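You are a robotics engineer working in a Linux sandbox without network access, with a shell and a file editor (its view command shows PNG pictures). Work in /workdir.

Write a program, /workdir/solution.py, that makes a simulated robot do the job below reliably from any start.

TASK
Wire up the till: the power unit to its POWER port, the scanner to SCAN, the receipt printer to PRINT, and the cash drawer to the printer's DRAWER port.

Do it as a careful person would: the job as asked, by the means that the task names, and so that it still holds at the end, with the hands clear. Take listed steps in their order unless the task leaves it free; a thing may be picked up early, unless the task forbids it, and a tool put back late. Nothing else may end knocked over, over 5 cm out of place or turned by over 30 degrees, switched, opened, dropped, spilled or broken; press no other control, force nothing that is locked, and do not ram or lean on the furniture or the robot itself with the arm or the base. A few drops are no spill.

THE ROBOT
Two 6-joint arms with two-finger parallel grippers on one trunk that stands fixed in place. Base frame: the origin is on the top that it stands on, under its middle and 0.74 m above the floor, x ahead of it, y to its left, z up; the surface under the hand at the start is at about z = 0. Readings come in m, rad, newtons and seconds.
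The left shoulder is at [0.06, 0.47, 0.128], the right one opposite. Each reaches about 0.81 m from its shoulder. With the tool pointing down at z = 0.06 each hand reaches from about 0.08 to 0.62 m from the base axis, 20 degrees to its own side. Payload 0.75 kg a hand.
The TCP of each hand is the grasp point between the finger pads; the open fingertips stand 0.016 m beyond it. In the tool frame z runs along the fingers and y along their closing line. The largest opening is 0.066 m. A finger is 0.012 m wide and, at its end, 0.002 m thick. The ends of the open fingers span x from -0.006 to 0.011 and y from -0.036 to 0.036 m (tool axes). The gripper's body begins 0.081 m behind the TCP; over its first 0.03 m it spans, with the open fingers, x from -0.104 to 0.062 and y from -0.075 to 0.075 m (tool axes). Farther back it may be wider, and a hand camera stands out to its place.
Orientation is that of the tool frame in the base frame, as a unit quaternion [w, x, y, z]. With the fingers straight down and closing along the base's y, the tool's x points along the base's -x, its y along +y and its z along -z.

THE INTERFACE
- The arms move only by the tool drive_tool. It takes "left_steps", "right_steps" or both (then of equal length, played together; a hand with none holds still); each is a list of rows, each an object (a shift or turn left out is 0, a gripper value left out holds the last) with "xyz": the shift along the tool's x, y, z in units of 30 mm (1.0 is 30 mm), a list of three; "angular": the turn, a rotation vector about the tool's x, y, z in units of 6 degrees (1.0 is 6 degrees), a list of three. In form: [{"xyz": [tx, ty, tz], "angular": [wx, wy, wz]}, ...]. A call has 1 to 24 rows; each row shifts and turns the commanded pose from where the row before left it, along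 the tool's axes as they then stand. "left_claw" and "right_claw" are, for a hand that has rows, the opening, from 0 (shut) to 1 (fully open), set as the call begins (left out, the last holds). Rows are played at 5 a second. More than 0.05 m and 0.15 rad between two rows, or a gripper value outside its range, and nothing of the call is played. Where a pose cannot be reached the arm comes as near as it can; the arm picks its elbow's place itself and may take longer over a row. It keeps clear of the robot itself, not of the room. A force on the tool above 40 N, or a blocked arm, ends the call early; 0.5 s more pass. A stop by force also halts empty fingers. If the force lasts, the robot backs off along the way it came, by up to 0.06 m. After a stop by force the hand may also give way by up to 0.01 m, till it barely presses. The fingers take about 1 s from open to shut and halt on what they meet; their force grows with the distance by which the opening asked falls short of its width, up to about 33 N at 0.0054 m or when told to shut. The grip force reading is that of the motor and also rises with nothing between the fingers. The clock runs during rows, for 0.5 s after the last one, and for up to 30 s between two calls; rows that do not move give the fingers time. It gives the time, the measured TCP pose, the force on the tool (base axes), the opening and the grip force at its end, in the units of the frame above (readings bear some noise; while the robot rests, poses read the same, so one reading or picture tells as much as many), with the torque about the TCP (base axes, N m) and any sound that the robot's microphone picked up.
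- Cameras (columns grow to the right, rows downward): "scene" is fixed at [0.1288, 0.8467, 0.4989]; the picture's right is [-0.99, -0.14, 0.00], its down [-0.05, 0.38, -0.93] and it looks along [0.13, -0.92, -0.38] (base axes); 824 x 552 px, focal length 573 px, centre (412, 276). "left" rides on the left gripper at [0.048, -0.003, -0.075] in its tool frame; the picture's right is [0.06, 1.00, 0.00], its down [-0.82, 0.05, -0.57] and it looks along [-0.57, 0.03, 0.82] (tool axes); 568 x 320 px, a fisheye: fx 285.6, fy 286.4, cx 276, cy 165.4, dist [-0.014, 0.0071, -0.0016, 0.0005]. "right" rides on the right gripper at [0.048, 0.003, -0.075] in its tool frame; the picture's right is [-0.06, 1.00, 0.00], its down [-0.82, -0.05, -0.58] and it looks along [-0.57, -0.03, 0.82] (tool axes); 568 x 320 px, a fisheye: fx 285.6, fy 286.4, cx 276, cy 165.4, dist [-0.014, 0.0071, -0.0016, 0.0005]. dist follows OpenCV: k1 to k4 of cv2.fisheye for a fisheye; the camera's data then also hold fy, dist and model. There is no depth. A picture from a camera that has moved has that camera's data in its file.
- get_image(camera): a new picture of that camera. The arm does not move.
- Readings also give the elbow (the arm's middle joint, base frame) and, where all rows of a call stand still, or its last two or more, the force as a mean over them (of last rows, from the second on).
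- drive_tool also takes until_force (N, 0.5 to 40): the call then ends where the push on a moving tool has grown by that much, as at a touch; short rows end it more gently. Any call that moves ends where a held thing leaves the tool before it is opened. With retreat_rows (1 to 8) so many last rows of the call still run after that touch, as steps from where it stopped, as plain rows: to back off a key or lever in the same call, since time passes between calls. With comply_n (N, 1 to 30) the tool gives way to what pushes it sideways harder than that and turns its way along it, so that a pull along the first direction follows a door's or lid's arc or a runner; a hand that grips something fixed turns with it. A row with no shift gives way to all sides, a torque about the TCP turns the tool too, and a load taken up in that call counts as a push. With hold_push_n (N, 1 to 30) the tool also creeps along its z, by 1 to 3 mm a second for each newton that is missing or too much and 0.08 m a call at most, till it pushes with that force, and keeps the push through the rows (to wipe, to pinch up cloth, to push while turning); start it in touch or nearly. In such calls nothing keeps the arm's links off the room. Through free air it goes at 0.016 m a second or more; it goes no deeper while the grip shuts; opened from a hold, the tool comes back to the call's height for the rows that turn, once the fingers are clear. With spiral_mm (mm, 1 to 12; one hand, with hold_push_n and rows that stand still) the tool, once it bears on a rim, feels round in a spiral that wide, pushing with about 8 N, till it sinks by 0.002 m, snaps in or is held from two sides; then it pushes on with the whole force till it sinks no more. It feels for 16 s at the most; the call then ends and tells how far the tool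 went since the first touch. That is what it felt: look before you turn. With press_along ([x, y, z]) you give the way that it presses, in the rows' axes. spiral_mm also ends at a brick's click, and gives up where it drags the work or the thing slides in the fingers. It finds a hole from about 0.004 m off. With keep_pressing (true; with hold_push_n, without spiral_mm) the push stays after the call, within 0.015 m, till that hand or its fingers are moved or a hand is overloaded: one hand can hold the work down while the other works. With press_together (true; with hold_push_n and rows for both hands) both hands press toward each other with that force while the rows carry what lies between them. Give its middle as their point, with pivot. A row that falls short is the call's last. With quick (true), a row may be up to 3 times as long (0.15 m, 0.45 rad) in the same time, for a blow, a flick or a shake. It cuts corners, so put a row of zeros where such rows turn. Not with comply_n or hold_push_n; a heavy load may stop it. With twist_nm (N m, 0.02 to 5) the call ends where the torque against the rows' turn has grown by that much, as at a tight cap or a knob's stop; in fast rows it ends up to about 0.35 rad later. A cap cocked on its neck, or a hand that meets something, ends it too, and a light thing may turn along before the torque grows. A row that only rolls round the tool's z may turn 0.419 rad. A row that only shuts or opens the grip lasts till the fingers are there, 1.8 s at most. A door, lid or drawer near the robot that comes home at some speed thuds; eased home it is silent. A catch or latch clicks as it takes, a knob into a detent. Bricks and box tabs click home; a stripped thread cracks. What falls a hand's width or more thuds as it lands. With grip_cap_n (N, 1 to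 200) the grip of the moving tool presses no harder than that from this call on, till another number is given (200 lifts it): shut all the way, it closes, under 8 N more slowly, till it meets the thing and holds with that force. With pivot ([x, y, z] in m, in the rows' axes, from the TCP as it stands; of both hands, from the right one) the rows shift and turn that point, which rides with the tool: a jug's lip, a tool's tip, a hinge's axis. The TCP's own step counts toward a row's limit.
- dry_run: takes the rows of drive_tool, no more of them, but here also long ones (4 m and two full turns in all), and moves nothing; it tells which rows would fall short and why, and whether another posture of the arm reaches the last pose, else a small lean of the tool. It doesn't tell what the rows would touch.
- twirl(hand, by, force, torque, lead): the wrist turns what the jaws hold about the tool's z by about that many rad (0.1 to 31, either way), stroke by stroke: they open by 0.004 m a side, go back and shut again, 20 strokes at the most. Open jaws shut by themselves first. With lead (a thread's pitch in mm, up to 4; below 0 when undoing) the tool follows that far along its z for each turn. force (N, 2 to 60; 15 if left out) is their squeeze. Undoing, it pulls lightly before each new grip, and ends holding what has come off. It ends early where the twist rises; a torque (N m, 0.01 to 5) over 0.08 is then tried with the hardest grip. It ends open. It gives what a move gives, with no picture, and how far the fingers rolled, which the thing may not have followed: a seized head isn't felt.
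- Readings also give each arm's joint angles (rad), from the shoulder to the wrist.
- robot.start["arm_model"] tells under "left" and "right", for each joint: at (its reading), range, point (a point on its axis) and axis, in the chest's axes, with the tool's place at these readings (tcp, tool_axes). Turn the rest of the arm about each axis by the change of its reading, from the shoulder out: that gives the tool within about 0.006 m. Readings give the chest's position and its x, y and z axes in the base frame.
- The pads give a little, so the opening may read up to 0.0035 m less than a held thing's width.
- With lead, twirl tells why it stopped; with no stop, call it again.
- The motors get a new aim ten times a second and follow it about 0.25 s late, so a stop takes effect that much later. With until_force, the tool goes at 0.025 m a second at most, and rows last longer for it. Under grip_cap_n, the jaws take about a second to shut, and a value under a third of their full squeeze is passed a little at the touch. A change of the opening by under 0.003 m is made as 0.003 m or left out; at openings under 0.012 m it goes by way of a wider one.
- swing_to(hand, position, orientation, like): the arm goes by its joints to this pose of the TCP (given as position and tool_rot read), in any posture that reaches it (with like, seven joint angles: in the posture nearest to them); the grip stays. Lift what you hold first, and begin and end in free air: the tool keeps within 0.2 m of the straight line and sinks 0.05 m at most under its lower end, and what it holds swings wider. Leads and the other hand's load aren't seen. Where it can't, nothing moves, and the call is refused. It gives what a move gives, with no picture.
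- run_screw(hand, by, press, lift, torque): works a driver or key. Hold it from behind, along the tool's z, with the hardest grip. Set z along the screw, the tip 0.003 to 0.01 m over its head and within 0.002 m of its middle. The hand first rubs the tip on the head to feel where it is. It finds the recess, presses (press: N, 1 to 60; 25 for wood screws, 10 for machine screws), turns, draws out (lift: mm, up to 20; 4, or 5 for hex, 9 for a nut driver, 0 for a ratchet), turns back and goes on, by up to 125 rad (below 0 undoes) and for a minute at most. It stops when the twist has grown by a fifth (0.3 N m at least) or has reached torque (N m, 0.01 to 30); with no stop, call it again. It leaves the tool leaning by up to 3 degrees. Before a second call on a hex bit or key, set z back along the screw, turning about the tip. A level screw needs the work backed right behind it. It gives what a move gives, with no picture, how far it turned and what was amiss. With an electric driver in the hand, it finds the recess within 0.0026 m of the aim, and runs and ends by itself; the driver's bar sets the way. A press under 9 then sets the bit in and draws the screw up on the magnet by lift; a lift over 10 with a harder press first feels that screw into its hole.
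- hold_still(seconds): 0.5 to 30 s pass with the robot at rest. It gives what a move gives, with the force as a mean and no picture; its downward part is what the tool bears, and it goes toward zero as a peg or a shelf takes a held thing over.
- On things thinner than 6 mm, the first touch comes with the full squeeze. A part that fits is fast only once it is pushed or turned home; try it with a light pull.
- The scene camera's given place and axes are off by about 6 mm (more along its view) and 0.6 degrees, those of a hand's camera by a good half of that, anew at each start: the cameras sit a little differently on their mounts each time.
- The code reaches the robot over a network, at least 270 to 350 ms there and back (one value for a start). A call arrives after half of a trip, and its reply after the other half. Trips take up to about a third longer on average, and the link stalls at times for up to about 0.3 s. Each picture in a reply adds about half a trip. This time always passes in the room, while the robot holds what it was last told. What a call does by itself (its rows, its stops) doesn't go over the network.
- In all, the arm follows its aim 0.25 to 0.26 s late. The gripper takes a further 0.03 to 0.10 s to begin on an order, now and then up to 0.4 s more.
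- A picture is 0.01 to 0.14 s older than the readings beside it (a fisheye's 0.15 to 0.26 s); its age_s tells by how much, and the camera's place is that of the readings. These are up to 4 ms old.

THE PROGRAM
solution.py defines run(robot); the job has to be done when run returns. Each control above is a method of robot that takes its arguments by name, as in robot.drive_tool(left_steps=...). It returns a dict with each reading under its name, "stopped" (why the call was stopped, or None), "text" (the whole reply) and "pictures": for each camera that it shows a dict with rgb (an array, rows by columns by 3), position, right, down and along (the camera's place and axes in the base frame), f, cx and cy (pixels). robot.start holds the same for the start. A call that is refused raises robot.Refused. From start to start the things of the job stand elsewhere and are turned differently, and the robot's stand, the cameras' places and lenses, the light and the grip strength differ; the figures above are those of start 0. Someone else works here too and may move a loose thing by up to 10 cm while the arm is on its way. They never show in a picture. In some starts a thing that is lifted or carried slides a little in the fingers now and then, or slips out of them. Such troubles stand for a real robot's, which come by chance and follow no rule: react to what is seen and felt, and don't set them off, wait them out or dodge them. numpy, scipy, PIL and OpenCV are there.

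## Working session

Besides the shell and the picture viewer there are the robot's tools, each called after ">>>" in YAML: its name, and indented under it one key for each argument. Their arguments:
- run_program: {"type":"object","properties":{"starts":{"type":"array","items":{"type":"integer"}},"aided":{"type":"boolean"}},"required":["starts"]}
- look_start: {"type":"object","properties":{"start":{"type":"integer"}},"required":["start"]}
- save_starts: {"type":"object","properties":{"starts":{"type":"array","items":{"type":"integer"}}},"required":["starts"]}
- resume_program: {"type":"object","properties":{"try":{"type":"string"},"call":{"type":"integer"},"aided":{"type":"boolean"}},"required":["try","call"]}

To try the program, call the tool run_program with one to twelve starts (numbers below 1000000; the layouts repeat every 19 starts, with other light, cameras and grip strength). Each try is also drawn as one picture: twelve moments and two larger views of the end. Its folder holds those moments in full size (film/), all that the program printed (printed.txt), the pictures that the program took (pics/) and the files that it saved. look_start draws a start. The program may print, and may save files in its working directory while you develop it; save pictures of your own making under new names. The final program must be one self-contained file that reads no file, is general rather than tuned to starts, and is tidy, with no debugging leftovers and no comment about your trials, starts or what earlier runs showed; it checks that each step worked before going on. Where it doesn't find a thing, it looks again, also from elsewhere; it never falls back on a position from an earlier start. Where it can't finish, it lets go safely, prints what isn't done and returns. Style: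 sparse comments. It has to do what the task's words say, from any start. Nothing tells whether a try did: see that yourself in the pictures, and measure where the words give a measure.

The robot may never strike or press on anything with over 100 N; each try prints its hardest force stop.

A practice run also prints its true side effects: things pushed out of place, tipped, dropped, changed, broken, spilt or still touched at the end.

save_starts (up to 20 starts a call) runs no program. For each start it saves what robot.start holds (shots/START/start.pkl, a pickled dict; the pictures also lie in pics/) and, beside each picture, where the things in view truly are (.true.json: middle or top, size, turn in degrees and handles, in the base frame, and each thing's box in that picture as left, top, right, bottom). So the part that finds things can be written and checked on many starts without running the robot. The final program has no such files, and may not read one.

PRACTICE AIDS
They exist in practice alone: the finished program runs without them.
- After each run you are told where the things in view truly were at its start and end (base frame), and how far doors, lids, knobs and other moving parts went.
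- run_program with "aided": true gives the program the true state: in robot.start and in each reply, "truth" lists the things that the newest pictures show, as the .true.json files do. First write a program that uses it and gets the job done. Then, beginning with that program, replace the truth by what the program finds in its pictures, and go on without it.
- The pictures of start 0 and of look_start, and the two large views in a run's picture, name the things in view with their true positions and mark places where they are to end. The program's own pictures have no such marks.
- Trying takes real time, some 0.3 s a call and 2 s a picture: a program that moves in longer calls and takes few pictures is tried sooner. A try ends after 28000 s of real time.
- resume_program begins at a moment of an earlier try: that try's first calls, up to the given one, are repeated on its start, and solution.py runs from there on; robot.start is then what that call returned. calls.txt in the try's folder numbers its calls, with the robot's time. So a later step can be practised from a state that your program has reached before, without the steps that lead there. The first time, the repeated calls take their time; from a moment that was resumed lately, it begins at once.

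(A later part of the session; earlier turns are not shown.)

```bash
cd /workdir; cat src/f_job.py | sed -n 340,660p
```

```text
                return self.play(arm, path)

    def tip_pose(self, arm, colour, port):
        """Sees where the held plug's tip is, in the port's frame."""
        pic = self.look(arm)
        if colour == 'black':
            pic['free'] &= 1 - silhouette(pic, self.port(port), *dark_edges(port))
        self.refit_held(arm, colour, pic)
        camera = inv(self.row) @ pic['camera']
        fit = locate_camera(pic, camera, 6, (0.002, 0.005))
        if fit:
            note('face', to_vector(inv(camera) @ fit[0]) * 1000, fit[2])
            camera = fit[0]
        plug = self.row @ camera @ inv(arm.camera_in_tool()) @ arm.held
        return inv(self.port(port)) @ plug @ shift(BODY[0] / 2 + TIP[colour])

    def tracker(self, arm, colour, port):
        """Looks at the held plug and returns a function that gives its tip's pose from the joint readings."""
        in_tool = inv(arm.tool()) @ self.port(port) @ self.tip_pose(arm, colour, port)
        return lambda: inv(self.port(port)) @ arm.tool() @ in_tool

    def align(self, arm, colour, port, offset):
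        """Brings the tip just before the hole and returns its tracker."""
        tip = self.tracker(arm, colour, port)
        for depth in (-0.012, -0.005) * 3:
            note('tip', to_vector(tip()) * 1000)
            move = self.port(port) @ shift(depth, *offset) @ inv(self.port(port) @ tip())
            self.glide(arm, move @ arm.tool(), step=0.003)
            tip = self.tracker(arm, colour, port)
            if depth > -0.01 and norm(to_vector(tip())[3:]) < 0.05:
                break
        for attempt in range(6):
            note('tip', to_vector(tip()) * 1000)
            miss = np.r_[-0.001, offset] - tip()[:3, 3]
            if miss[0] < 0.002 and norm(miss[1:]) < 0.0007 + 0.0001 * attempt:
                break
            self.creep(arm, miss * (1, 0.7, 0.7), 0.02 * (miss[0] < 1.5 * norm(miss[1:])))
        return tip

    def press(self, arm, colour, port, tip):
        """Pushes the plug along the port's axis, harder step by step, till it snaps in. Returns whether it is in."""
        aim, q, first = arm.aim, arm.q, tip()
        axes, rates = self.port(port)[:3, :3], arm.rates(arm.q)
        lever = (self.port(port) @ first - arm.tool())[:3, 3]
        load = rates.T @ np.r_[axes[:, 0], np.cross(lever, axes[:, 0])] / STIFFNESS
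        roll, yaw = (np.linalg.solve(rates, np.r_[np.cross(lever, w), w]) for w in np.radians(axes.T[::2]))
        rocking = np.repeat([roll + yaw, -roll - yaw, yaw - roll, roll - yaw], 2, 0)
        # The shoulder gives way, and the arm counts as blocked if it lags by more.
        most = min(28, 0.118 / abs(load).max())
        depths, side, self.snapped = [first[0, 3]], np.zeros(3), False
        for force, rock in ((0, 0), (6, 0), (11, 0), (16, 0), (20, 0.7), (24, 1), (28, 1.5), (28, 2), (28, 2), (36, 2)):
            reach = max(depths[-1], 0.004) - depths[0]
            push = min(force, most * max(1, force / 28)) * load
            goal = aim + push + np.linalg.solve(rates, np.r_[axes @ (side + (reach, 0, 0)), 0, 0, 0])
            aims = [(arm.aim + goal) / 2] + (list(goal + rock * rocking) if rock else []) + [goal]
            try:
                self.play(arm, aims)
            except Trouble:
                note('stop', force, tip()[:3, 3] * 1000, self.snapped)
                return self.snapped or tip()[0, 3] > 0.006
            now = tip()[:3, 3]
            note('press', force, now * 1000, arm.force, self.snapped)
            depths.append(now[0])
            if force < 1:
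                first[1:3, 3] = now[1:]
            else:
                side[1:] -= 0.7 * (now - first[:3, 3])[1:]
            stalled = force > 15 and now[0] < max(min(0.0055, depths[1] + 0.001), min(0.0075, depths[1] + 0.0005))
            missed = (stalled and depths[0] < 0.003) or (force > 10 and now[0] < 0.0033)
            if self.snapped or missed or -arm.force @ axes[:, 0] > 32 or now[0] > HOME[colour] + 0.004:
                break
        self.play(arm, list(np.linspace(arm.aim, arm.q + aim - q, 3)[1:]))
        return self.snapped or (depths[-1] > 0.006 and not missed)

    def withdraw(self, arm, tip):
        self.glide(arm, shift(-0.022 - tip()[0, 3]) @ arm.tool())

    def insert(self, arm, colour, port):
        """Puts the plug that is held in front of a port into it, and lets go."""
        for offset in np.array([(0, 0), (0, -0.7), (0, -1.8), (0, 1.5)]) / 1000:
            tip = self.align(arm, colour, port, offset)
            if self.press(arm, colour, port, tip):
                return self.release(arm)
            self.withdraw(arm, tip)
        raise Trouble('the plug did not find the hole')

    def look_at_port(self, arm, colour, port):
        """The pose of the plug in a port, seen from above; None if there is no plug."""
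        seat = self.seat(port, colour)
        for back, tilt in ((0.012, 12), (0.03, 25), (0.04, 35)):
            if self.travel(arm, shift(-back) @ tool_pose(*seat[:3, 3], 0, tilt) @ shift(z=-0.055), 0.04):
                pic = self.look(arm)
                fit = locate_camera(pic, inv(self.row) @ pic['camera'], 6, (0.002, 0.005))
                camera = self.row @ fit[0] if fit else pic['camera']
                note('port', port)
                M = fit_plugged(pic, colour, inv(camera) @ seat)
                if M is not None:
                    return camera @ M
        return None

    def regrip(self, colour, port, plug):
        """Takes a plug that sticks in a port. Returns the arm that holds it, or None."""
        arms = sorted(self.arms, key=lambda arm: abs(arm.shoulder[1] - plug[1, 3]))
        for distance, arm, tilt in itertools.product((0.045, 0.028), arms, (32, 24, 40)):
            grasp = grasp_pose(plug, -0.003, 0, tilt, 0, 0.027, 0.002)
            if (self.port_path(arm, colour, port, squared(inv(grasp) @ plug))
                    and self.travel(arm, grasp @ shift(z=-distance), 0.027)):
                self.take(arm, plug, grasp)
                return arm
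        return None

    def confirm(self, arm, colour, port):
        """Makes sure that the plug in a port is home; if it is not, takes it afresh and pushes again."""
        self.home.discard(port)
        self.seated.pop(port, None)
        for attempt in range(5):
            plug = self.look_at_port(arm, colour, port)
            if plug is None:
                break
            off = to_vector(inv(self.seat(port, colour)) @ plug)
            short, askew = -off[0], norm(off[4:]) > 0.1
            if short < 0.0022 and not askew:
                self.home.add(port)
            else:
                arm = self.regrip(colour, port, plug)
            if port in self.home or arm is None:
                self.seated[port] = colour
                return
            if attempt == 4:
                break
            tip = self.tracker(arm, colour, port)
            if short > 0.003 and (askew or attempt % 2):
                self.withdraw(arm, tip)
                self.insert(arm, colour, port)
            else:
                self.press(arm, colour, port, tip)
                self.release(arm)
        raise Trouble(f'no plug is home in {port}')

    def good_spots(self, colour, port, spots, covered):
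        """Of some (cost, pose) for a plug, those from which it can be taken to its port, best first."""
        anchors = [self.seat(p, c)[:3, 3] for p, c in self.seated.items() if c == colour]
        patch = np.c_[0.028 * PATCH[0] + 0.003, 0.024 * PATCH[1], 0 * PATCH[0] - 0.004]
        spots = [(cost + 25 * covered(apply(M, patch)), M) for cost, M in spots
                 if M[0, 3] < self.row[0, 3] - 0.07 and all(norm(M[:3, 3] - a) < TETHER for a in anchors)]
        return (M for _, M in sorted(spots, key=lambda spot: spot[0]) if self.is_handy(colour, M, port))

    def move_aside(self, arm, colour, plug, port):
        """Lays a plug down where it can be taken for its port. Returns whether it could."""
        covered = self.crowding(plug, colour)
        _, grasp, width = self.best_grasp(arm, colour, plug, None, covered)
        if grasp is None:
            return False
        held = squared(inv(grasp) @ plug)
        turns = np.array((0, 25, -25, -50, -90)) * np.sign(heading(plug))
        steps = itertools.product(np.arange(-0.09, 0.16, 0.03), np.arange(-0.18, 0.19, 0.03), turns)
        spots = [(10 * np.hypot(x, y) + abs(turn) / 40, shift(x, y) @ laid_flat(plug, heading(plug) + turn))
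                 for x, y, turn in steps if np.hypot(x, y) > 0.04]
        for spot in self.good_spots(colour, port, spots, covered):
            q = arm.joints_for(spot @ inv(held))
            if (q is not None and self.is_clear(arm, [q], width, 0.008, -1)
                    and self.carry_legs(arm, shift(z=0.02) @ grasp, shift(z=0.012) @ spot @ inv(held))):
                note('aside', spot[:3, 3] * 1000, heading(spot))
                self.pick(arm, colour, plug, grasp, width)
                self.carry(arm, shift(z=0.012) @ spot)
                self.let_go(arm)
                return True
        return False

    def pull_free(self, arm, colour, plug, port, snag):
        """Draws a plug into the open by its raised cable, so that other leads slide off. Returns whether it could."""
        covered = self.crowding(plug, colour, whole_lead=True)
        for length, site, grasp, width in itertools.islice(self.pinches(arm, colour, plug, covered, snag), 25):
            x, y, _ = plug[:3, 3] - site[:3, 3]
            bearing = np.degrees(np.arctan2(y, x))
            spots = [(12 * distance + abs(turn) / 57, laid_flat(plug, bearing + turn) @ shift(-distance))
                     for turn in range(-60, 61, 15) for distance in np.arange(0.05, 0.16, 0.02)]
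            for spot in itertools.islice(self.good_spots(colour, port, spots, covered), 12):
                step = apply(spot, (-length, 0, 0))[:2] - site[:2, 3]
                rise = min(0.8 * length, 0.08)
                stops = [shift(*part * step, z) @ grasp
                         for part, z in ((0, 0.008), (0.1, rise), (0.7, rise), (1, 0.008))]
                legs = [arm.line(A, B, 0.01) for A, B in zip(stops, stops[1:])]
                if (all(self.is_clear(arm, leg, width, 0.005, 0) for leg in legs) and self.accepts(arm, sum(legs, []))
                        and self.travel(arm, grasp @ shift(z=-0.045), width)):
                    note('pull', spot[:3, 3] * 1000, heading(spot))
                    self.pinched.append(grasp)
                    self.grip(arm, grasp)
                    for stop in stops:
                        self.glide(arm, stop)
                        note('pulling', arm.gap, arm.force)
                    self.release(arm)
                    return True
        return False

    def is_handy(self, colour, plug, port):
        """Whether an arm could take a plug lying so with a plain grasp and put it into the port."""
        for arm, tilt in itertools.product(self.arms, (32, 24)):
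            grasp = grasp_pose(plug, -0.003, 0, tilt, 0, 0.027, 0.002)
            q = arm.joints_for(grasp)
            if q is not None and np.all(self.clearance(arm, q, 0.027) > (0.008, -1, 0.045)):
                if self.port_path(arm, colour, port, squared(inv(grasp) @ plug)):
                    return True
        return False

    def choose_end(self, colour, ports):
        """Finds the loose ends of a lead and picks the easiest: (arm, plug, port)."""
        ports = sorted(ports, key=lambda p: -PORTS[p][0])
        middle = np.mean([self.port(p)[1, 3] for p in ports])
        plugs = sorted(self.search(colour, middle, len(ports)), key=lambda M: -M[1, 3])
        if not plugs:
            raise Trouble(f'no loose {colour} plug was found')
        if len(plugs) >= len(ports) == 2:
            pairs = [(plugs[0], ports[0]), (plugs[-1], ports[1])]
        else:
            pairs = [(M, ports[0 if heading(M) > 0 else -1]) for M in plugs]
        options = []
        for (plug, port), arm in itertools.product(pairs, self.arms):
            grasps = self.grasps(arm, colour, plug, port, self.crowding(plug, colour))
            cost = min(next(grasps, (np.inf,))[0], AWKWARD + 3)
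            reach = norm(plug[:3, 3] - arm.shoulder) + 4 * abs(self.port(port)[1, 3] - arm.shoulder[1])
            # A lead that is pushed rather than pulled can roll its other plug over.
            pushed = max(norm((M - plug)[:2, 3]) - norm((M - self.port(port))[:2, 3]) for M, _ in pairs)
            variety = self.random.uniform(0, 1.5 * max(len(self.tried) - 1, 0))
            options.append((cost + 2 * reach + 25 * max(pushed, 0) + variety, arm, plug, port))
        note('options', [(round(c, 1), a.name[0], M[:2, 3].round(3).tolist(), round(heading(M)), p) for c, a, M, p in options])
        return min(options, key=lambda option: option[0])[1:]

    def connect_end(self, colour, ports):
        """One attempt at one loose end of a lead; a plug that lies awkwardly is only moved into the open."""
        arm, plug, port = self.choose_end(colour, ports)
        plug = self.inspect(arm, colour, plug)
        cost, grasp, width = self.best_grasp(arm, colour, plug, port, self.crowding(plug, colour))
        note('grasp', colour, port, arm.name, plug[:3, 3] * 1000, heading(plug), cost, None if grasp is None else tool_numbers(grasp)[3:])
        snag = self.snag(colour, plug, port) if len(self.pinched) < 3 else 0
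        if snag or cost > AWKWARD + 1.5 * len(self.pinched):
            note('snag', snag)
            if any(self.pull_free(a, colour, plug, port, snag) for a in (arm, self.other(arm))):
                return
        if grasp is None:
            if self.move_aside(arm, colour, plug, port):
                return
            self.tried.append(plug)
            raise Trouble('the plug cannot be taken')
        self.pick(arm, colour, plug, grasp, width)
        self.check_hold(arm, colour)
        if self.port_path(arm, colour, port, arm.held, 0.002) is None:
            raise Trouble('the plug cannot be put in the way it is held')
        self.carry(arm, self.seat(port, colour, -0.022))
        try:
            self.insert(arm, colour, port)
        except Trouble as trouble:
            note('TROUBLE', trouble)
            self.recover()
        self.confirm(arm, colour, port)
        self.tried, self.pinched = [], []

    def connect(self, colour, *ports):
        self.tried, self.pinched = [], []
        for _ in range(12):
            missing = [p for p in ports if p not in self.seated]
            if not missing:
                return
            try:
                self.connect_end(colour, missing)
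            except Trouble as trouble:
                note('TROUBLE', trouble)
                self.recover()

    def recover(self):
        for arm in self.arms:
            if arm.held is not None or arm.tool()[2, 3] < 0.045:
                for step in (self.let_go, self.release):
                    try:
                        step(arm)
                        break
                    except Trouble:
                        continue

    def check_all(self):
        """Looks at every plug once more; those that have come out count as loose again."""
        for port in [port for port in PORTS if port in self.seated]:
            try:
                self.confirm(self.left if self.port(port)[1, 3] > 0.04 else self.right, self.seated[port], port)
            except Trouble as trouble:
                note('TROUBLE', trouble)
                self.recover()


def run(robot):
    job = Job(robot)
    try:
        for arm in (job.right, job.left):
            job.calibrate(arm)
        note('calib', job.row[:3, 3] * 1000, [(a.errors * 1000).round() for a in job.arms], [a.eye for a in job.arms])
        for _ in range(3):
            for lead in LEADS:
                job.connect(*lead)
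            job.check_all()
            if len(job.home) == len(PORTS):
                break
    except Trouble as trouble:
        print('Stopped:', trouble)
    for arm in job.arms:
        try:
            job.park(arm)
        except Trouble as trouble:
            print(f'The {arm.name} arm is not parked: {trouble}')
    missing = [port for _, *ports in LEADS for port in ports if port not in job.home]
    print('Not plugged in: ' + ', '.join(missing) if missing else 'All four leads are plugged in.')
```

```bash
cd /workdir; cat src/e_rig.py src/d_arm.py
```

```text
# ---------------------------------------------------------------- moving and looking
# What stands on the counter, in the row frame (mm): x from, x to, y from, y to, height.
FURNITURE = np.array([
    (0, 130, 270, 350, 82), (0, 100, 153, 237, 80), (14, 90, 163, 227, 171),
    (0, 250, -110, 110, 78), (95, 250, -135, 135, 335),
    (0, 180, -275, -145, 96), (15, 160, -267, -153, 118), (0, 300, -498, -312, 92),
    (65, 400, 345, 700, 330), (-400, 400, 505, 800, 90), (-900, 900, -900, -670, 2000)]) / 1000
MAST = np.array([(0, 0, 0), (-0.27, 0, 0.5)])
PARKED = {'left': (0.23, 0.42, 0.24, -20), 'right': (0.30, -0.45, 0.22, 0)}
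# Views of the faces for learning an arm's errors: row x and y, height, yaw, tilt, lean.
SURVEY = {
    'left': [(-0.10, -0.06, 0.08, -25, 25, 10), (-0.10, 0, 0.08, 25, 40, 0), (-0.12, 0, 0.10, 65, 25, 0),
             (-0.09, 0.195, 0.08, 15, 35, -15), (-0.07, 0.29, 0.08, 0, 22, 0), (-0.12, 0.15, 0.10, -65, 25, 0)],
    'right': [(-0.10, -0.03, 0.08, 25, 40, 0), (-0.12, -0.2, 0.10, 65, 25, 0), (-0.08, -0.177, 0.07, 0, 35, 15),
              (-0.06, -0.34, 0.07, 0, 35, 0), (-0.10, -0.243, 0.08, -20, 25, -15), (-0.12, -0.2, 0.10, -65, 25, 0)]}


class Trouble(Exception):
    """A step did not work."""


class Rig:
    """Both arms in front of the devices: safe moves, pictures, and calibration."""

    def __init__(self, robot):
        self.robot = robot
        self.left, self.right = self.arms = Arm('left', robot.start), Arm('right', robot.start)
        self.row = shift(0.28, 0.075, PORT_HEIGHT)
        self.views = []
        self.whites = {}
        self.seated = {}
        self.snapped = False

    def other(self, arm):
        return self.left if arm is self.right else self.right

    def port(self, name):
        return self.row @ shift(y=PORTS[name][0] / 1000)

    def clearance(self, arm, q, gap):
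        """The arm's distance from the furniture, the hand's height, and its distance from the robot's body."""
        centres, radii = arm.shape(q, gap)
        x, y, _ = apply(inv(self.row), centres).T[:, :, None]
        plugs = [np.array((-42, 0, PORTS[port][0] - 9, PORTS[port][0] + 9, 40)) / 1000 for port in self.seated]
        x0, x1, y0, y1, top = np.vstack([FURNITURE, *plugs]).T
        out = np.stack([np.maximum(x0 - x, x - x1), np.maximum(y0 - y, y - y1), centres[:, 2:] - top])
        room = (norm(np.maximum(out, 0), axis=0) + np.minimum(out.max(0), 0)).min(1) - radii
        hand = centres[radii == 0]
        base = norm(hand - np.minimum(arm.shoulder, hand * [0, 0, 1] + [9, 9, 0]), axis=1).min() - 0.085
        mast = norm(centres - np.outer(np.clip(centres @ MAST[1] / (MAST[1] @ MAST[1]), 0, 1), MAST[1]), axis=1) - radii
        return np.array([room.min(), hand[:, 2].min(), min(base, mast.min() - 0.03)])

    def is_clear(self, arm, path, gap, room, floor):
        return path is not None and all(np.all(self.clearance(arm, q, gap) > (room, floor, 0)) for q in path)

    def accepts(self, arm, path):
        """Whether the robot itself would take this path; it is asked only near its own body."""
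        if min(self.clearance(arm, q, OPEN)[2] for q in path) > 0.06:
            return True
        path = arm.swing(arm.aim, path[0]) + list(path)
        path = [path[round(i)] for i in np.linspace(len(path) - 1, 0, min(len(path), 24))[::-1]]
        try:
            return 'fall short' not in self.robot.dry_run(**{arm.name + '_steps': arm.rows(arm.aim, path)})['text']
        except self.robot.Refused:
            return False

    def play(self, arm, aims, gap=None, rest=1):
        """Sends the arm through these joint aims."""
        aims = [q for a, b in zip([arm.aim] + aims, aims) for q in arm.swing(a, b)] + [(aims or [arm.aim])[-1]] * rest
        for i in range(0, len(aims), 24):
            order = {arm.name + '_steps': arm.rows(arm.aim, aims[i:i + 24])}
            if gap is not None:
                order[arm.name + '_claw'] = gap / OPEN
            try:
                reply = self.robot.drive_tool(**order)
            except self.robot.Refused as refusal:
                raise Trouble(f'a move was refused: {refusal}')
            self.snapped |= 'snap' in reply['text']
            band = arm.sticking()
            for q in aims[i:i + 24]:
                arm.slack, arm.aim = np.clip(arm.slack + q - arm.aim, -band, band), q
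            for each in self.arms:
                each.read(reply)
            if reply['stopped'] or 'out of reach' in reply['text']:
                for each in self.arms if reply['stopped'] else [arm]:
                    each.aim, each.slack = each.q.copy(), np.zeros(6)
                raise Trouble(reply['stopped'] or 'a pose was out of reach')

    def glide(self, arm, goal, step=0.008):
        """A short straight move that allows for the joints' sticking."""
        path = arm.line(arm.tool(), goal, step)
        if path is None:
            raise Trouble('a pose was out of reach')
        change = path[-1] - arm.q
        loosen = (arm.sticking() * np.sign(change) - arm.slack) * np.clip(abs(change) / 0.012, 0, 1)
        self.play(arm, [arm.aim + loosen + q - arm.q for q in path])

    def creep(self, arm, step, run_up=0.0):
        """Shifts the aim slowly; a run-up from behind first takes up the joints' sticking."""
        M = arm.forward(arm.aim)
        if run_up:
            poses = [shift(*step) @ shift(-run_up * part) @ M for part in (1, 1, 0.72, 0.5, 0.32, 0.18, 0.09, 0.04, 0)]
        else:
            poses = [shift(*step * part) @ M for part in (0.45, 0.75, 0.92, 1)]
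        aims = [arm.inverse(P) for P in poses]
        if any(q is None for q in aims):
            raise Trouble('a pose was out of reach')
        self.play(arm, aims, rest=0)

    def route(self, arm, goal, gap=OPEN):
        """The legs of a free move to the tool pose `goal`, or None."""
        def escapes(q):
            found = [(0, [q])]
            for x, z in ((0, 0.05), (-0.05, 0.05), (0, 0.12), (-0.07, 0.12), (0, 0.2)):
                via = arm.joints_for(shift(x, 0, z) @ arm.tool(q))
                if via is not None and abs(via - q).max() < 1.5:
                    found.append((np.hypot(x, z), [q, via]))
            return found

        end = arm.joints_for(goal)
        if end is None or not self.is_clear(arm, [end], gap, 0.004, 0.005):
            return None
        least = np.minimum(self.clearance(arm, arm.aim, gap), self.clearance(arm, end, gap)) - 0.002
        least = np.minimum(least, (0.018, 0.05, 0.01))
        hub = arm.joints_for(tool_pose(0.24, -0.14 * arm.side, 0.16, 30 * arm.side, 10))
        parked = arm.joints_for(tool_pose(*PARKED[arm.name]))
        middles = (0, []), (0.3, [hub]), (0.5, [parked]), (0.7, [parked, hub]), (0.7, [hub, parked])
        choices = [(a + b + c, up + middle + down[::-1])
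                   for (a, up), (b, down), (c, middle) in itertools.product(escapes(arm.aim), escapes(end), middles)]
        asked = 0
        for _, stops in sorted(choices, key=lambda choice: choice[0]):
            legs = [arm.swing(a, b) for a, b in zip(stops, stops[1:])]
            if all(np.all(self.clearance(arm, q, gap) > least) for leg in legs for q in leg):
                if self.accepts(arm, sum(legs, [])):
                    return legs
                asked += 1
                if asked == 3:
                    break
        return None

    def travel(self, arm, goal, gap=OPEN):
        """Parks the other arm and makes a free move if there is a way."""
        self.park(self.other(arm))
        legs = self.route(arm, goal, gap)
        if legs is None:
            return False
        if arm.gap > gap + 0.002:
            self.play(arm, [], gap, rest=3)
        for leg in legs:
            self.play(arm, leg, gap if leg is legs[-1] else None, rest=leg is legs[-1])
        if arm.gap < gap - 0.002:
            self.play(arm, [], gap, rest=3)
        return True

    def park(self, arm):
        goal = tool_pose(*PARKED[arm.name])
        if norm(arm.tool()[:3, 3] - goal[:3, 3]) > 0.04:
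            for leg in self.route(arm, goal) or []:
                self.play(arm, leg, rest=0)

    def look(self, arm):
        pic = dict(self.robot.get_image(camera=arm.name)['pictures'][arm.name])
        q = arm.inverse(camera_pose(pic) @ inv(arm.mount))
        pic['q'] = arm.q if q is None else q
        pic['camera'] = arm.camera(pic['q'], arm.errors)
        pic['gray'] = pic['rgb'][..., :2].astype('f4').mean(-1)
        pic['free'] = 1 - finger_mask(pic, arm.camera_in_tool(), arm.gap)
        uv, seen = from_above(pic, np.arange(0.05, self.row[0, 3] - 0.01, 0.005), np.arange(-0.45, 0.45, 0.005), 0)
        counter = sample(pic['rgb'], uv)[seen].astype('f4')
        if len(counter) > 200:
            self.whites[arm] = np.median(counter[counter.sum(1) >= np.median(counter.sum(1))], 0)
        white = self.whites.get(arm, np.percentile(pic['rgb'], 85, axis=(0, 1)))
        pic['balanced'] = blur(pic['rgb'] * (170 / white).astype('f4'), 0.6)
        return pic

    def learn(self, arm=None, pic=None, fit=None):
        """Adds a view of the faces, and fits the row's place and the arms' errors to all views."""
        if fit:
            spread = 2 * inv(fit[1] + np.diag(np.repeat([0.02, 0.06], 3) ** -2.0))
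            spread += np.diag(np.repeat([0.0007, 0.003], 3) ** 2)
            self.views.append((arm, pic['q'], fit[0], np.linalg.cholesky(inv(spread)).T))

        def unpack(v):
            return frame(rot(2, v[3]), v[:3]), {self.left: v[4:16], self.right: v[16:]}

        def misses(v):
            row, errors = unpack(v)
            out = [weight @ to_vector(inv(row @ seen) @ a.camera(q, errors[a])) for a, q, seen, weight in self.views]
            out += [(errors[a][6:9] - a.eye) / 0.0007 for a in self.arms if a.eye is not None]
            out += [(v[2:4] - (PORT_HEIGHT, 0)) / (0.0005, 0.005), v[4:] / np.tile(ERROR_SPREAD, 2)]
            return np.concatenate(out)

        v = np.r_[self.row[:3, 3], np.radians(heading(self.row)), self.left.errors, self.right.errors]
        n = 6 * len(self.views)
        for turn in range(6):
            r, J = jacobian(misses, v)
            w = np.ones(len(r))
            if turn > 1:
                w[:n] = np.repeat((1 + (r[:n].reshape(-1, 6) ** 2).sum(1) / 25) ** -0.5, 6)
            v = v - np.linalg.lstsq(J * w[:, None], r * w, rcond=None)[0]
        note('learn', (r[:n].reshape(-1, 6) ** 2).sum(1).round(), v[:4] * 1000)
        self.row, errors = unpack(v)
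        for each in self.arms:
            each.errors = errors[each]

    def find_eye(self, arm, pics):
        """Measures where the camera sits against the open fingers, which stay dark in all pictures."""
        brightest = np.sort([pic['balanced'].mean(-1) for pic in pics], 0)[-2 if len(pics) > 5 else -1]
        points, tangents = [], []
        for side in (1, -1):
            corners = finger_outline(side, OPEN)
            for k, span in enumerate(((0.62, 0.97, 14), (0.15, 0.85, 8), (0.04, 0.3, 14))):
                points += list(corners[k] + np.outer(np.linspace(*span), corners[k + 1] - corners[k]))
                tangents += [side * (corners[k + 1] - corners[k])] * span[2]
        points, tangents = np.array(points), np.array(tangents)

        def outline(pic, M):
            return points, *with_normals(pic, M, points, tangents)

        M, _, share = fit_outline(dict(pics[0], balanced=np.dstack([brightest] * 3)), inv(arm.mount),
                                  np.repeat((0.004, 0.002), 3), outline, 'black', (24, 12, 6, 3, 2))
        if share > 0.7:
            arm.eye = to_vector(inv(arm.mount) @ inv(M))[:3]
            self.learn()

    def calibrate(self, arm):
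        """Finds the till with this arm's camera, then learns the arm's errors from several views."""
        for y, z, yaw in ((0.08, 0.14, 5), (0.02, 0.12, 0), (0.13, 0.12, 0), (0.05, 0.17, 15), (-0.05, 0.13, 10)):
            if self.travel(arm, tool_pose(0.2, y - 0.04 * arm.side, z, yaw * arm.side, 25)):
                pic = self.look(arm)
                fit = search_till(pic, pic['camera'])
                if fit and fit[2] >= 18:
                    break
        else:
            raise Trouble('the till was not found')
        self.learn(arm, pic, fit)
        pics = [pic]
        for x, y, z, *angles in SURVEY[arm.name]:
            if self.travel(arm, tool_pose(self.row[0, 3] + x, self.row[1, 3] + y, z, *angles)):
                pics.append(self.look(arm))
                fit = locate_camera(pics[-1], inv(self.row) @ pics[-1]['camera'], 20, (0.02, 0.06))
                if fit and fit[2] >= 14:
                    self.learn(arm, pics[-1], fit)
        self.find_eye(arm, pics)


# ---------------------------------------------------------------- the arms
UPPER_ARM, FOREARM, HAND = np.array([0.05955, 0, 0.3]), 0.3, 0.1997
JOINT_LOW = np.array([-3.0, -1.75, 0.5, -2.95, 0.2, -2.98])
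JOINT_HIGH = np.array([3.0, 1.18, 3.03, 2.95, 2.13, 2.98])
STIFFNESS = np.array([65, 250, 200, 70, 100, 50.0])
ERROR_SPREAD = np.array([15, 10, 10, 50, 20, 60, 3.5, 3.5, 3.5, 4, 4, 4]) / 1000
OPEN = 0.066

# Outline of the hand in tool axes (mm); the fingers' y is counted from their inner face.
FINGER = np.array([(-4, 2, 16), (8, 2, 16), (-11, 8, 0), (14, 8, 0), (-17, 14, -15), (20, 14, -15),
                   (-24, 20, -28), (26, 20, -28), (0, 22, -30), (-30, 26, -42), (32, 26, -42), (0, 27, -45),
                   (-22, 28, -60), (22, 28, -60)]) / 1000
PALM = np.array([(x, y, z) for y in range(-76, 77, 19) for x, z in ((-30, -100), (30, -100), (-20, -80), (20, -80))]
                + [(x, y, -80) for y in (-76, 76) for x in (-10, 0, 10)]
                + [(x, y, z) for y in (-22, 0, 22) for x, z in ((-112, -122), (-104, -108), (-95, -95), (-62, -110))]
                + [(55, 0, -75), (63, 0, -87)] + [(x, 0, z) for x in (-10, 10) for z in (0, -12, -24)]) / 1000


class Arm:
    """Kinematics of one arm, with what has been learnt of its errors."""

    def __init__(self, name, start):
        self.name = name
        self.side = 1 if name == 'right' else -1
        self.shoulder = np.array([0.06, -0.47 * self.side, 0.128])
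        self.errors = np.zeros(12)
        self.read(start)
        self.aim = self.q.copy()
        self.slack = np.zeros(6)
        self.mount = inv(self.forward(self.q)) @ camera_pose(start['pictures'][name])
        self.eye = None
        self.held = None

    def read(self, reply):
        R = Rotation.from_quat(np.roll(reply[self.name + '_tool_rot'], -1)).as_matrix()
        self.q = self.inverse(frame(R, reply[self.name + '_position']))
        if self.q is None:
            self.q = np.delete(reply[self.name + '_joint angles'], 2)
        self.force = np.array(reply[self.name + '_ft_force'])
        self.gap = reply[self.name + '_finger_gap']

    def links(self, q):
        upper = rot(2, self.side * q[0]) @ rot(1, q[1])
        fore = upper @ rot(1, q[2])
        elbow = self.shoulder + upper @ UPPER_ARM
        wrist = elbow + FOREARM * fore[:, 2]
        R = fore @ rot(2, self.side * q[3]) @ rot(1, q[4]) @ rot(2, self.side * q[5])
        return frame(R, wrist + HAND * R[:, 2]), wrist, elbow, self.shoulder + UPPER_ARM[2] * upper[:, 2]

    def forward(self, q):
        return self.links(q)[0]

    def inverse(self, M):
        w = M[:3, 3] - HAND * M[:3, 2] - self.shoulder
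        r, d, upper = np.hypot(w[0], w[1]), norm(w), norm(UPPER_ARM)
        cosine = (upper ** 2 + d ** 2 - FOREARM ** 2) / (2 * upper * d)
        if abs(cosine) > 1:
            return None
        azimuth, a = np.arctan2(w[1], w[0]), np.arctan2(r, w[2]) - np.arccos(cosine)
        lift = a - np.arctan2(UPPER_ARM[0], UPPER_ARM[2])
        fore = np.arctan2(r - upper * np.sin(a), w[2] - upper * np.cos(a))
        W = (rot(2, azimuth) @ rot(1, fore)).T @ M[:3, :3]
        return np.array([self.side * azimuth, lift, fore - lift, self.side * np.arctan2(W[1, 2], W[0, 2]),
                         np.arccos(np.clip(W[2, 2], -1, 1)), self.side * np.arctan2(W[2, 1], -W[2, 0])])

    def tool(self, q=None):
        """Where the tool truly is, now or at other joint readings."""
        return self.forward((self.q if q is None else q) + self.errors[:6])

    def camera(self, q, errors):
        return self.forward(q + errors[:6]) @ self.mount @ from_vector(errors[6:])

    def camera_in_tool(self):
        return self.mount @ from_vector(self.errors[6:])

    def rates(self, q):
        """The tool's shift and turn in base axes for each joint."""
        back = frame(self.forward(q)[:3, :3].T)
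        return jacobian(lambda v: to_vector(self.forward(v) @ back), q)[1]

    def sticking(self):
        """How far each joint's aim can run ahead before the joint follows."""
        return np.array([4, 2 + 20 * norm((self.links(self.q)[1] - self.shoulder)[:2]), 7, 2.5, 2.2, 4]) / 1000

    def joints_for(self, M, leeway=0.0):
        """The joint readings that truly put the tool at M, or None."""
        q = self.inverse(M)
        if q is not None:
            q = q - self.errors[:6]
            if np.all(q > JOINT_LOW - leeway) and np.all(q < JOINT_HIGH + leeway):
                return q
        return None

    def line(self, start, goal, step):
        """Joint readings along a straight move of the tool, or None."""
        a, b = tool_numbers(start), tool_numbers(goal)
        count = int(max(norm(b[:3] - a[:3]) / step, norm(b[3:] - a[3:]) / (220 * step))) + 1
        path = [self.joints_for(tool_pose(*n), 0.03) for n in np.linspace(a, b, count + 1)]
        if any(q is None for q in path) or abs(np.diff(path, axis=0)).max() > 0.6:
            return None
        return path[1:]

    def swing(self, a, b):
        """Joint readings evenly between a and b, close enough to be rows."""
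        poses = [self.forward(q) for q in np.linspace(a, b, 7)]
        steps = np.array([to_vector(inv(A) @ B) for A, B in zip(poses, poses[1:])])
        count = int(6 * max(norm(steps[:, :3], axis=1).max() / 0.035, norm(steps[:, 3:], axis=1).max() / 0.13)) + 1
        return list(np.linspace(a, b, count + 1)[1:])

    def rows(self, start, path):
        poses = [self.forward(q) for q in [start] + list(path)]
        steps = [to_vector(inv(A) @ B) for A, B in zip(poses, poses[1:])]
        return [{'xyz': list(v[:3] / 0.03), 'angular': list(v[3:] / np.radians(6))} for v in steps]

    def shape(self, q, gap):
        """Balls that cover the arm: centres and radii. The hand's outline comes first."""
        M, wrist, elbow, top = self.links(q + self.errors[:6])
        finger = FINGER + [0, gap / 2, 0]
        hand = apply(M, np.vstack([finger, finger * [1, -1, 1], PALM]))
        fore = np.vstack([apply(M, [(0, 0, -0.125), (0, 0, -0.165)]), np.linspace(wrist, elbow, 7)])
        across = 0.045 * rot(2, self.side * q[0])[:, 1]
        beam = [top + across, top - across, elbow + across, elbow - across]
        return np.vstack([hand, fore, beam]), np.r_[np.zeros(len(hand)), np.full(len(fore), 0.037), np.full(4, 0.013)]
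```

```bash
cd /workdir; cat src/a_geom.py src/b_face.py
```

```text
"""Wires up the till with two arms, guided by the hand cameras. Lengths in m unless marked."""
import functools
import itertools

import cv2
import numpy as np
from numpy.linalg import inv, norm
from scipy.spatial.transform import Rotation

# ---------------------------------------------------------------- geometry


def rot(axis, angle):
    c, s = np.cos(angle), np.sin(angle)
    i, j = (axis + 1) % 3, (axis + 2) % 3
    R = np.eye(3)
    R[i, i], R[i, j], R[j, i], R[j, j] = c, -s, s, c
    return R


def frame(R=np.eye(3), p=(0, 0, 0)):
    M = np.eye(4)
    M[:3, :3], M[:3, 3] = R, p
    return M


def shift(x=0.0, y=0.0, z=0.0):
    return frame(p=(x, y, z))


def apply(M, points):
    return np.asarray(points, float) @ M[:3, :3].T + M[:3, 3]


def from_vector(v):
    return frame(cv2.Rodrigues(np.array(v[3:6], float))[0], v[:3])


def to_vector(M):
    return np.r_[M[:3, 3], Rotation.from_matrix(M[:3, :3]).as_rotvec()]


def tool_pose(x, y, z, yaw=0.0, tilt=0.0, lean=0.0):
    """Fingers down, then tilted towards the heading `yaw` and leant about it (degrees)."""
    R = rot(2, np.radians(yaw)) @ rot(0, np.radians(lean)) @ rot(1, -np.radians(tilt))
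    return frame(R @ np.diag([-1.0, 1, -1]), (x, y, z))


def tool_numbers(M):
    yaw, lean, tilt = Rotation.from_matrix(M[:3, :3] @ np.diag([-1.0, 1, -1])).as_euler('ZXY', degrees=True)
    return np.r_[M[:3, 3], yaw, -tilt, lean]


def heading(M):
    return np.degrees(np.arctan2(M[1, 0], M[0, 0]))


def jacobian(f, v, step=1e-6):
    r = f(v)
    return r, np.stack([(f(v + step * e) - r) / step for e in np.eye(len(v))], -1)


# ---------------------------------------------------------------- pictures


def camera_pose(pic):
    u, _, v = np.linalg.svd(np.array([pic['right'], pic['down'], pic['along']]).T)
    return frame(u @ v, pic['position'])


def project(pic, X):
    r = np.hypot(X[..., 0], X[..., 1]) + 1e-12
    t = np.arctan2(r, X[..., 2])
    k, t2 = pic['dist'], t * t
    s = t * (1 + t2 * (k[0] + t2 * (k[1] + t2 * (k[2] + t2 * k[3])))) / r
    return np.stack([pic['cx'] + pic['f'] * s * X[..., 0], pic['cy'] + pic['fy'] * s * X[..., 1]], -1)


def sample(image, uv, how=cv2.INTER_LINEAR):
    uv = uv.astype('f4')
    return cv2.remap(image, uv[..., 0], uv[..., 1], how)


def blur(image, sigma):
    return cv2.GaussianBlur(image, (0, 0), sigma)


# ---------------------------------------------------------------- the devices' faces
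# Row frame: origin at the SCAN port, x into the devices, y to the left, z up.


def arc(x, y, a, b, start, end):
    t = np.radians(np.linspace(start, end, 13))
    return list(zip(x + a * np.cos(t), y + b * np.sin(t)))


CAP = 688
GLYPHS = {
    ' ': (278, []),
    'A': (722, [[(75, 0), (345, CAP), (377, CAP), (647, 0)], [(190, 230), (532, 230)]]),
    'C': (722, [arc(378, 344, 265, 296, 32, 328)]),
    'D': (722, [[(140, 55), (140, 633)] + arc(340, 344, 268, 289, 90, -90) + [(140, 55)]]),
    'E': (667, [[(560, 633), (140, 633), (140, 55), (570, 55)], [(140, 350), (525, 350)]]),
    'H': (722, [[(140, 0), (140, CAP)], [(583, 0), (583, CAP)], [(140, 355), (583, 355)]]),
    'I': (278, [[(139, 0), (139, CAP)]]),
    'K': (722, [[(140, 0), (140, CAP)], [(590, CAP), (200, 300)], [(340, 390), (630, 0)]]),
    'L': (611, [[(140, CAP), (140, 55), (520, 55)]]),
    'N': (722, [[(130, 0), (130, CAP), (170, CAP), (555, 0), (590, 0), (590, CAP)]]),
    'O': (778, [arc(389, 344, 275, 296, 0, 180) + arc(389, 344, 275, 296, 180, 360)]),
    'P': (667, [[(140, 0), (140, 633)] + arc(380, 465, 180, 168, 90, -90) + [(140, 297)]]),
    'R': (722, [[(140, 0), (140, 633)] + arc(410, 475, 185, 158, 90, -90) + [(140, 317)], [(400, 317), (610, 0)]]),
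    'S': (667, [arc(333, 500, 205, 143, 15, 250) + arc(333, 195, 222, 150, 70, -165)]),
    'T': (611, [[(305, 0), (305, 633)], [(70, 633), (540, 633)]]),
    'U': (722, [[(132, CAP)] + arc(361, 270, 229, 222, 180, 360) + [(590, CAP)]]),
    'W': (944, [[(70, CAP), (255, 0), (472, CAP), (690, 0), (874, CAP)]]),
}

# In mm: place along the row, hole (height 0: round), dark housing, labels (text, y, z, width).
PORTS = {
    'OUT': (310, (6.5, 0), True, [('OUT', 0, 16, 25), ('POWER UNIT', 0, 32, 66)]),
    'SCANNER': (195, (13.5, 6), False, [('DATA', 0, 16, 32.6), ('SCANNER', 0, 32, 60.3)]),
    'POWER': (70, (6.5, 0), True, [('POWER', 0, 16, 41.8)]),
    'SCAN': (0, (13.5, 6), True, [('SCAN', 0, 16, 33.1), ('TILL', 0, 36.3, 32.8)]),
    'PRINT': (-70, (13.5, 6), True, [('PRINT', 0, 16, 41.6)]),
    'PRINTER': (-177, (13.5, 6), False, [('DATA', 0, 16, 32.6), ('RECEIPT PRINTER', -33, 48, 106.9)]),
    'DRAWER': (-243, (13, 9.5), False, [('DRAWER', 0, 16, 49.4)]),
    'LOCK': (-375, (13, 9.5), True, [('LOCK', 0, 16, 33.3), ('CASH DRAWER', -30, 36, 88.4)]),
}
PORT_HEIGHT = 0.032
PLATE = (28.2, 20)
LEFT, RIGHT, TOP, BOTTOM, GRAIN = 55, -90, 60, -20, 0.5


@functools.lru_cache(None)
def drawing(port):
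    """The expected look of the face round a port, and its cells (y, z, half width, half height)."""
    _, (width, height), dark, labels = PORTS[port]
    s = 4 / GRAIN
    image, cells = np.zeros((int((TOP - BOTTOM) * s), int((LEFT - RIGHT) * s)), 'u1'), []

    def pixel(y, z):
        return np.round(16 * (np.stack([LEFT - np.asarray(y), TOP - np.asarray(z)], -1) * s - 0.5)).astype('i4')

    def box(w, h, value):
        y, z = np.array([[1, 1, -1, -1], [1, -1, -1, 1]]) * [[w / 2 - 0.5 / s], [h / 2 - 0.5 / s]]
        cv2.fillConvexPoly(image, pixel(y, z), value, 8, 4)

    for text, y, z, w in labels:
        unit = w / sum(GLYPHS[c][0] for c in text)
        h, y, ink = CAP * unit, y + w / 2, np.zeros_like(image)
        for advance, strokes in map(GLYPHS.get, text):
            for stroke in map(np.array, strokes):
                line = pixel(y - stroke[:, 0] * unit, z + stroke[:, 1] * unit - h / 2)
                cv2.polylines(ink, [line], False, 255, round(122 * unit * s), 8, 4)
            if strokes:
                cells.append((y - advance * unit / 2, z, max(advance * unit / 2 + 1, 4), h / 2 + 1.5))
            y -= advance * unit
        band = slice(round((TOP - z - h / 2) * s), round((TOP - z + h / 2) * s))
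        image[band] |= ink[band]
    if dark:
        box(*PLATE, 255)
        cells += [(a * PLATE[0] / 2, b * (PLATE[1] / 2 - 1), 4.5, 4.5) for a in (1, -1) for b in (1, -1)]
        cells.append((0, PLATE[1] / 2, 6, 3.5))
    if height:
        box(width, height, 0 if dark else 255)
    else:
        cv2.circle(image, pixel(0, 0), int(16 * (width / 2 * s - 0.5)), 0 if dark else 255, -1, 8, 4)
    cells.append((0, 0, width / 2 + 3, (height or width) / 2 + 3))
    image = cv2.resize(image.astype('f4') / 255, None, fx=0.25, fy=0.25, interpolation=cv2.INTER_AREA)
    return (image if dark else 1 - image), cells


def dark_edges(port):
    """Strips of a port's face, in its frame, that can pass for the front edge of a black plug."""
    _, (width, height), dark, _ = PORTS[port]
    strips = [(width / 2 + 2, height / 2)] + [(PLATE[0] / 2 + 2, -PLATE[1] / 2)] * dark
    return [np.array([(0, y, z + dz) for y in (-half, half) for dz in (-1.5, 1.5)]) / 1000 for half, z in strips]


def head_on(pic, camera, x, ys, zs):
    """The picture as seen head-on in the upright plane at x, dithered so that no part is blank."""
    Y, Z = np.meshgrid(ys, zs)
    uv = project(pic, apply(inv(camera), np.stack([np.full_like(Y, x), Y, Z], -1)))
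    dither = np.random.default_rng(0).uniform(-0.5, 0.5, Y.shape).astype('f4')
    return sample(pic['gray'], uv, cv2.INTER_CUBIC) + dither


def correlate(image, pattern):
    return np.clip(np.nan_to_num(cv2.matchTemplate(image, pattern, cv2.TM_CCOEFF_NORMED)), -1, 1)


def match_cells(pic, camera, port, pad):
    """Finds a port's letters and corners within `pad` mm: (point, ray, weight matrix) for each."""
    origin = np.array([0, PORTS[port][0], 0]) / 1000
    seen = apply(inv(camera), origin)
    distance = norm(seen)
    if seen[2] < 0.41 * distance or distance > 0.42:
        return []
    pattern, cells = drawing(port)
    pixel = 1000 * distance / pic['f']
    pattern = blur(pattern, 0.9 * pixel / GRAIN / np.sqrt(max(-camera[0, 3] / distance, 0.3)))
    n, k = int(pad / GRAIN), int(2 / GRAIN)
    ys = LEFT - GRAIN * (np.arange(-n, pattern.shape[1] + n) + 0.5)
    zs = TOP - GRAIN * (np.arange(-n, pattern.shape[0] + n) + 0.5)
    image = head_on(pic, camera, 0, origin[1] + ys / 1000, zs / 1000)
    maps = []
    for y, z, a, b in cells:
        c0, c1, r0, r1 = (int(v / GRAIN) for v in (LEFT - y - a, LEFT - y + a, TOP - z - b, TOP - z + b))
        maps.append(correlate(image[r0:r1 + 2 * n, c0:c1 + 2 * n], pattern[r0:r1, c0:c1]))
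    votes = blur((np.clip(2 * np.array(maps) - 1, 0, 1) ** 2).sum(0), 1.0)
    if votes.max() < (1.6 if pad > 5 else 0.8):
        return []
    r0, c0 = np.maximum(np.array(np.unravel_index(votes.argmax(), votes.shape)) - k, 0)
    found = []
    for (y, z, _, _), scores in zip(cells, maps):
        w = scores[r0:r0 + 2 * k + 1, c0:c0 + 2 * k + 1]
        i, j = np.unravel_index(w.argmax(), w.shape)
        if w[i, j] < 0.78 or not (0 < i < w.shape[0] - 1 and 0 < j < w.shape[1] - 1):
            continue
        w = w[i - 1:i + 2, j - 1:j + 2]
        cross = (w[2, 0] + w[0, 2] - w[2, 2] - w[0, 0]) / 4
        curve = np.array([[2 * w[1, 1] - w[1, 2] - w[1, 0], cross], [cross, 2 * w[1, 1] - w[2, 1] - w[0, 1]]])
        if np.linalg.eigvalsh(curve)[0] < 1e-3:
            continue
        off = np.clip(inv(curve) @ [w[1, 2] - w[1, 0], w[2, 1] - w[0, 1]] / 2, -1, 1) + [c0 + j - n, r0 + i - n]
        point = origin + np.array([0, y, z]) / 1000
        ray = apply(inv(camera), point - np.r_[0, off] * GRAIN / 1000)
        spread = 0.02 * GRAIN ** 2 * (1.01 - w[1, 1]) * inv(curve) + (0.06 ** 2 + (0.12 * pixel) ** 2) * np.eye(2)
        found.append((point, ray, 1000 * np.linalg.cholesky(inv(spread)).T))
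    return found


def locate_camera(pic, guess, pad, sigma):
    """The camera's pose in the row frame: (pose, information from the picture, good cells) or None."""
    prior, v = np.repeat(sigma, 3) ** -2.0, np.zeros(6)
    for pad, slack in ((pad, 4), (4, 1), (2.5, 1)):
        found = [m for port in PORTS for m in match_cells(pic, guess @ from_vector(v), port, pad)]
        if len(found) < 4:
            return None
        points, rays, weights = map(np.array, zip(*found))

        def misses(v):
            camera = guess @ from_vector(v)
            d = rays @ camera[:3, :3].T
            hits = camera[:3, 3] - d * camera[0, 3] / d[:, :1]
            return np.einsum('nij,nj->ni', weights, (hits - points)[:, 1:]) / slack

        for _ in range(12):
            r, J = jacobian(misses, v)
            size = norm(r, axis=1)
            w = 1 / (1 + (size / max(2.0, 1.2 * np.median(size))) ** 2)
            information = np.einsum('n,nia,nib->ab', w, J, J)
            v = v - np.linalg.solve(information + np.diag(prior), np.einsum('n,nia,ni->a', w, J, r) + prior * v)
    return guess @ from_vector(v), information, int(np.sum(size < 3))


def search_till(pic, camera):
    """Like locate_camera, but knowing only the camera's rough pose in the base frame."""
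    def sharpen(image):
        return blur(image, 0.9) - blur(image, 2.5)

    parts = []
    for port in ('POWER', 'SCAN', 'PRINT'):
        pattern = sharpen(cv2.resize(drawing(port)[0], None, fx=GRAIN, fy=GRAIN, interpolation=cv2.INTER_AREA))
        for z, a, b in [(round(z), round(w / 2 + 3), 7) for _, _, z, w in PORTS[port][3]] + [(0, 17, 12)]:
            parts.append((pattern[TOP - z - b:TOP - z + b, LEFT - a:LEFT + a], 100 + PORTS[port][0] + a, z + b))
    (x, y, z), depth = camera[:3, 3], 0.25
    flat = head_on(pic, camera, x + depth, y + 0.3 - np.arange(600) / 1000, z + 0.1 - np.arange(600) / 1000)
    guesses = []
    for scale in np.exp(np.arange(*np.log([(0.25 - x) / depth, (0.47 - x) / depth]), 0.05)):
        for roll in np.radians((-6, -3, 0, 3, 6)):
            A = scale * rot(2, -roll)[:2, :2]
            image = sharpen(cv2.warpAffine(flat, np.c_[A, [300, 120 - 1000 * z] - A @ [300, 100]], (600, 150)))
            votes = np.zeros((200, 800), 'f4')
            for pattern, c, r in parts:
                m = np.maximum(correlate(image, pattern) - 0.45, 0) ** 2
                votes[r:r + m.shape[0], c:c + m.shape[1]] += cv2.dilate(m, np.ones((5, 7)))
            r, c = np.unravel_index(votes.argmax(), votes.shape)
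            place = (-scale * depth, (c - 400) / 1000, z - 0.12 + r / 1000)
            guesses.append((votes[r, c], frame(rot(0, -roll) @ camera[:3, :3], place)))
    guesses.sort(key=lambda g: -g[0])
    fits = [locate_camera(pic, guess, 8, (0.03, 0.07)) for _, guess in guesses[:4]]
    return max(filter(None, fits), key=lambda fit: fit[2], default=None)
```

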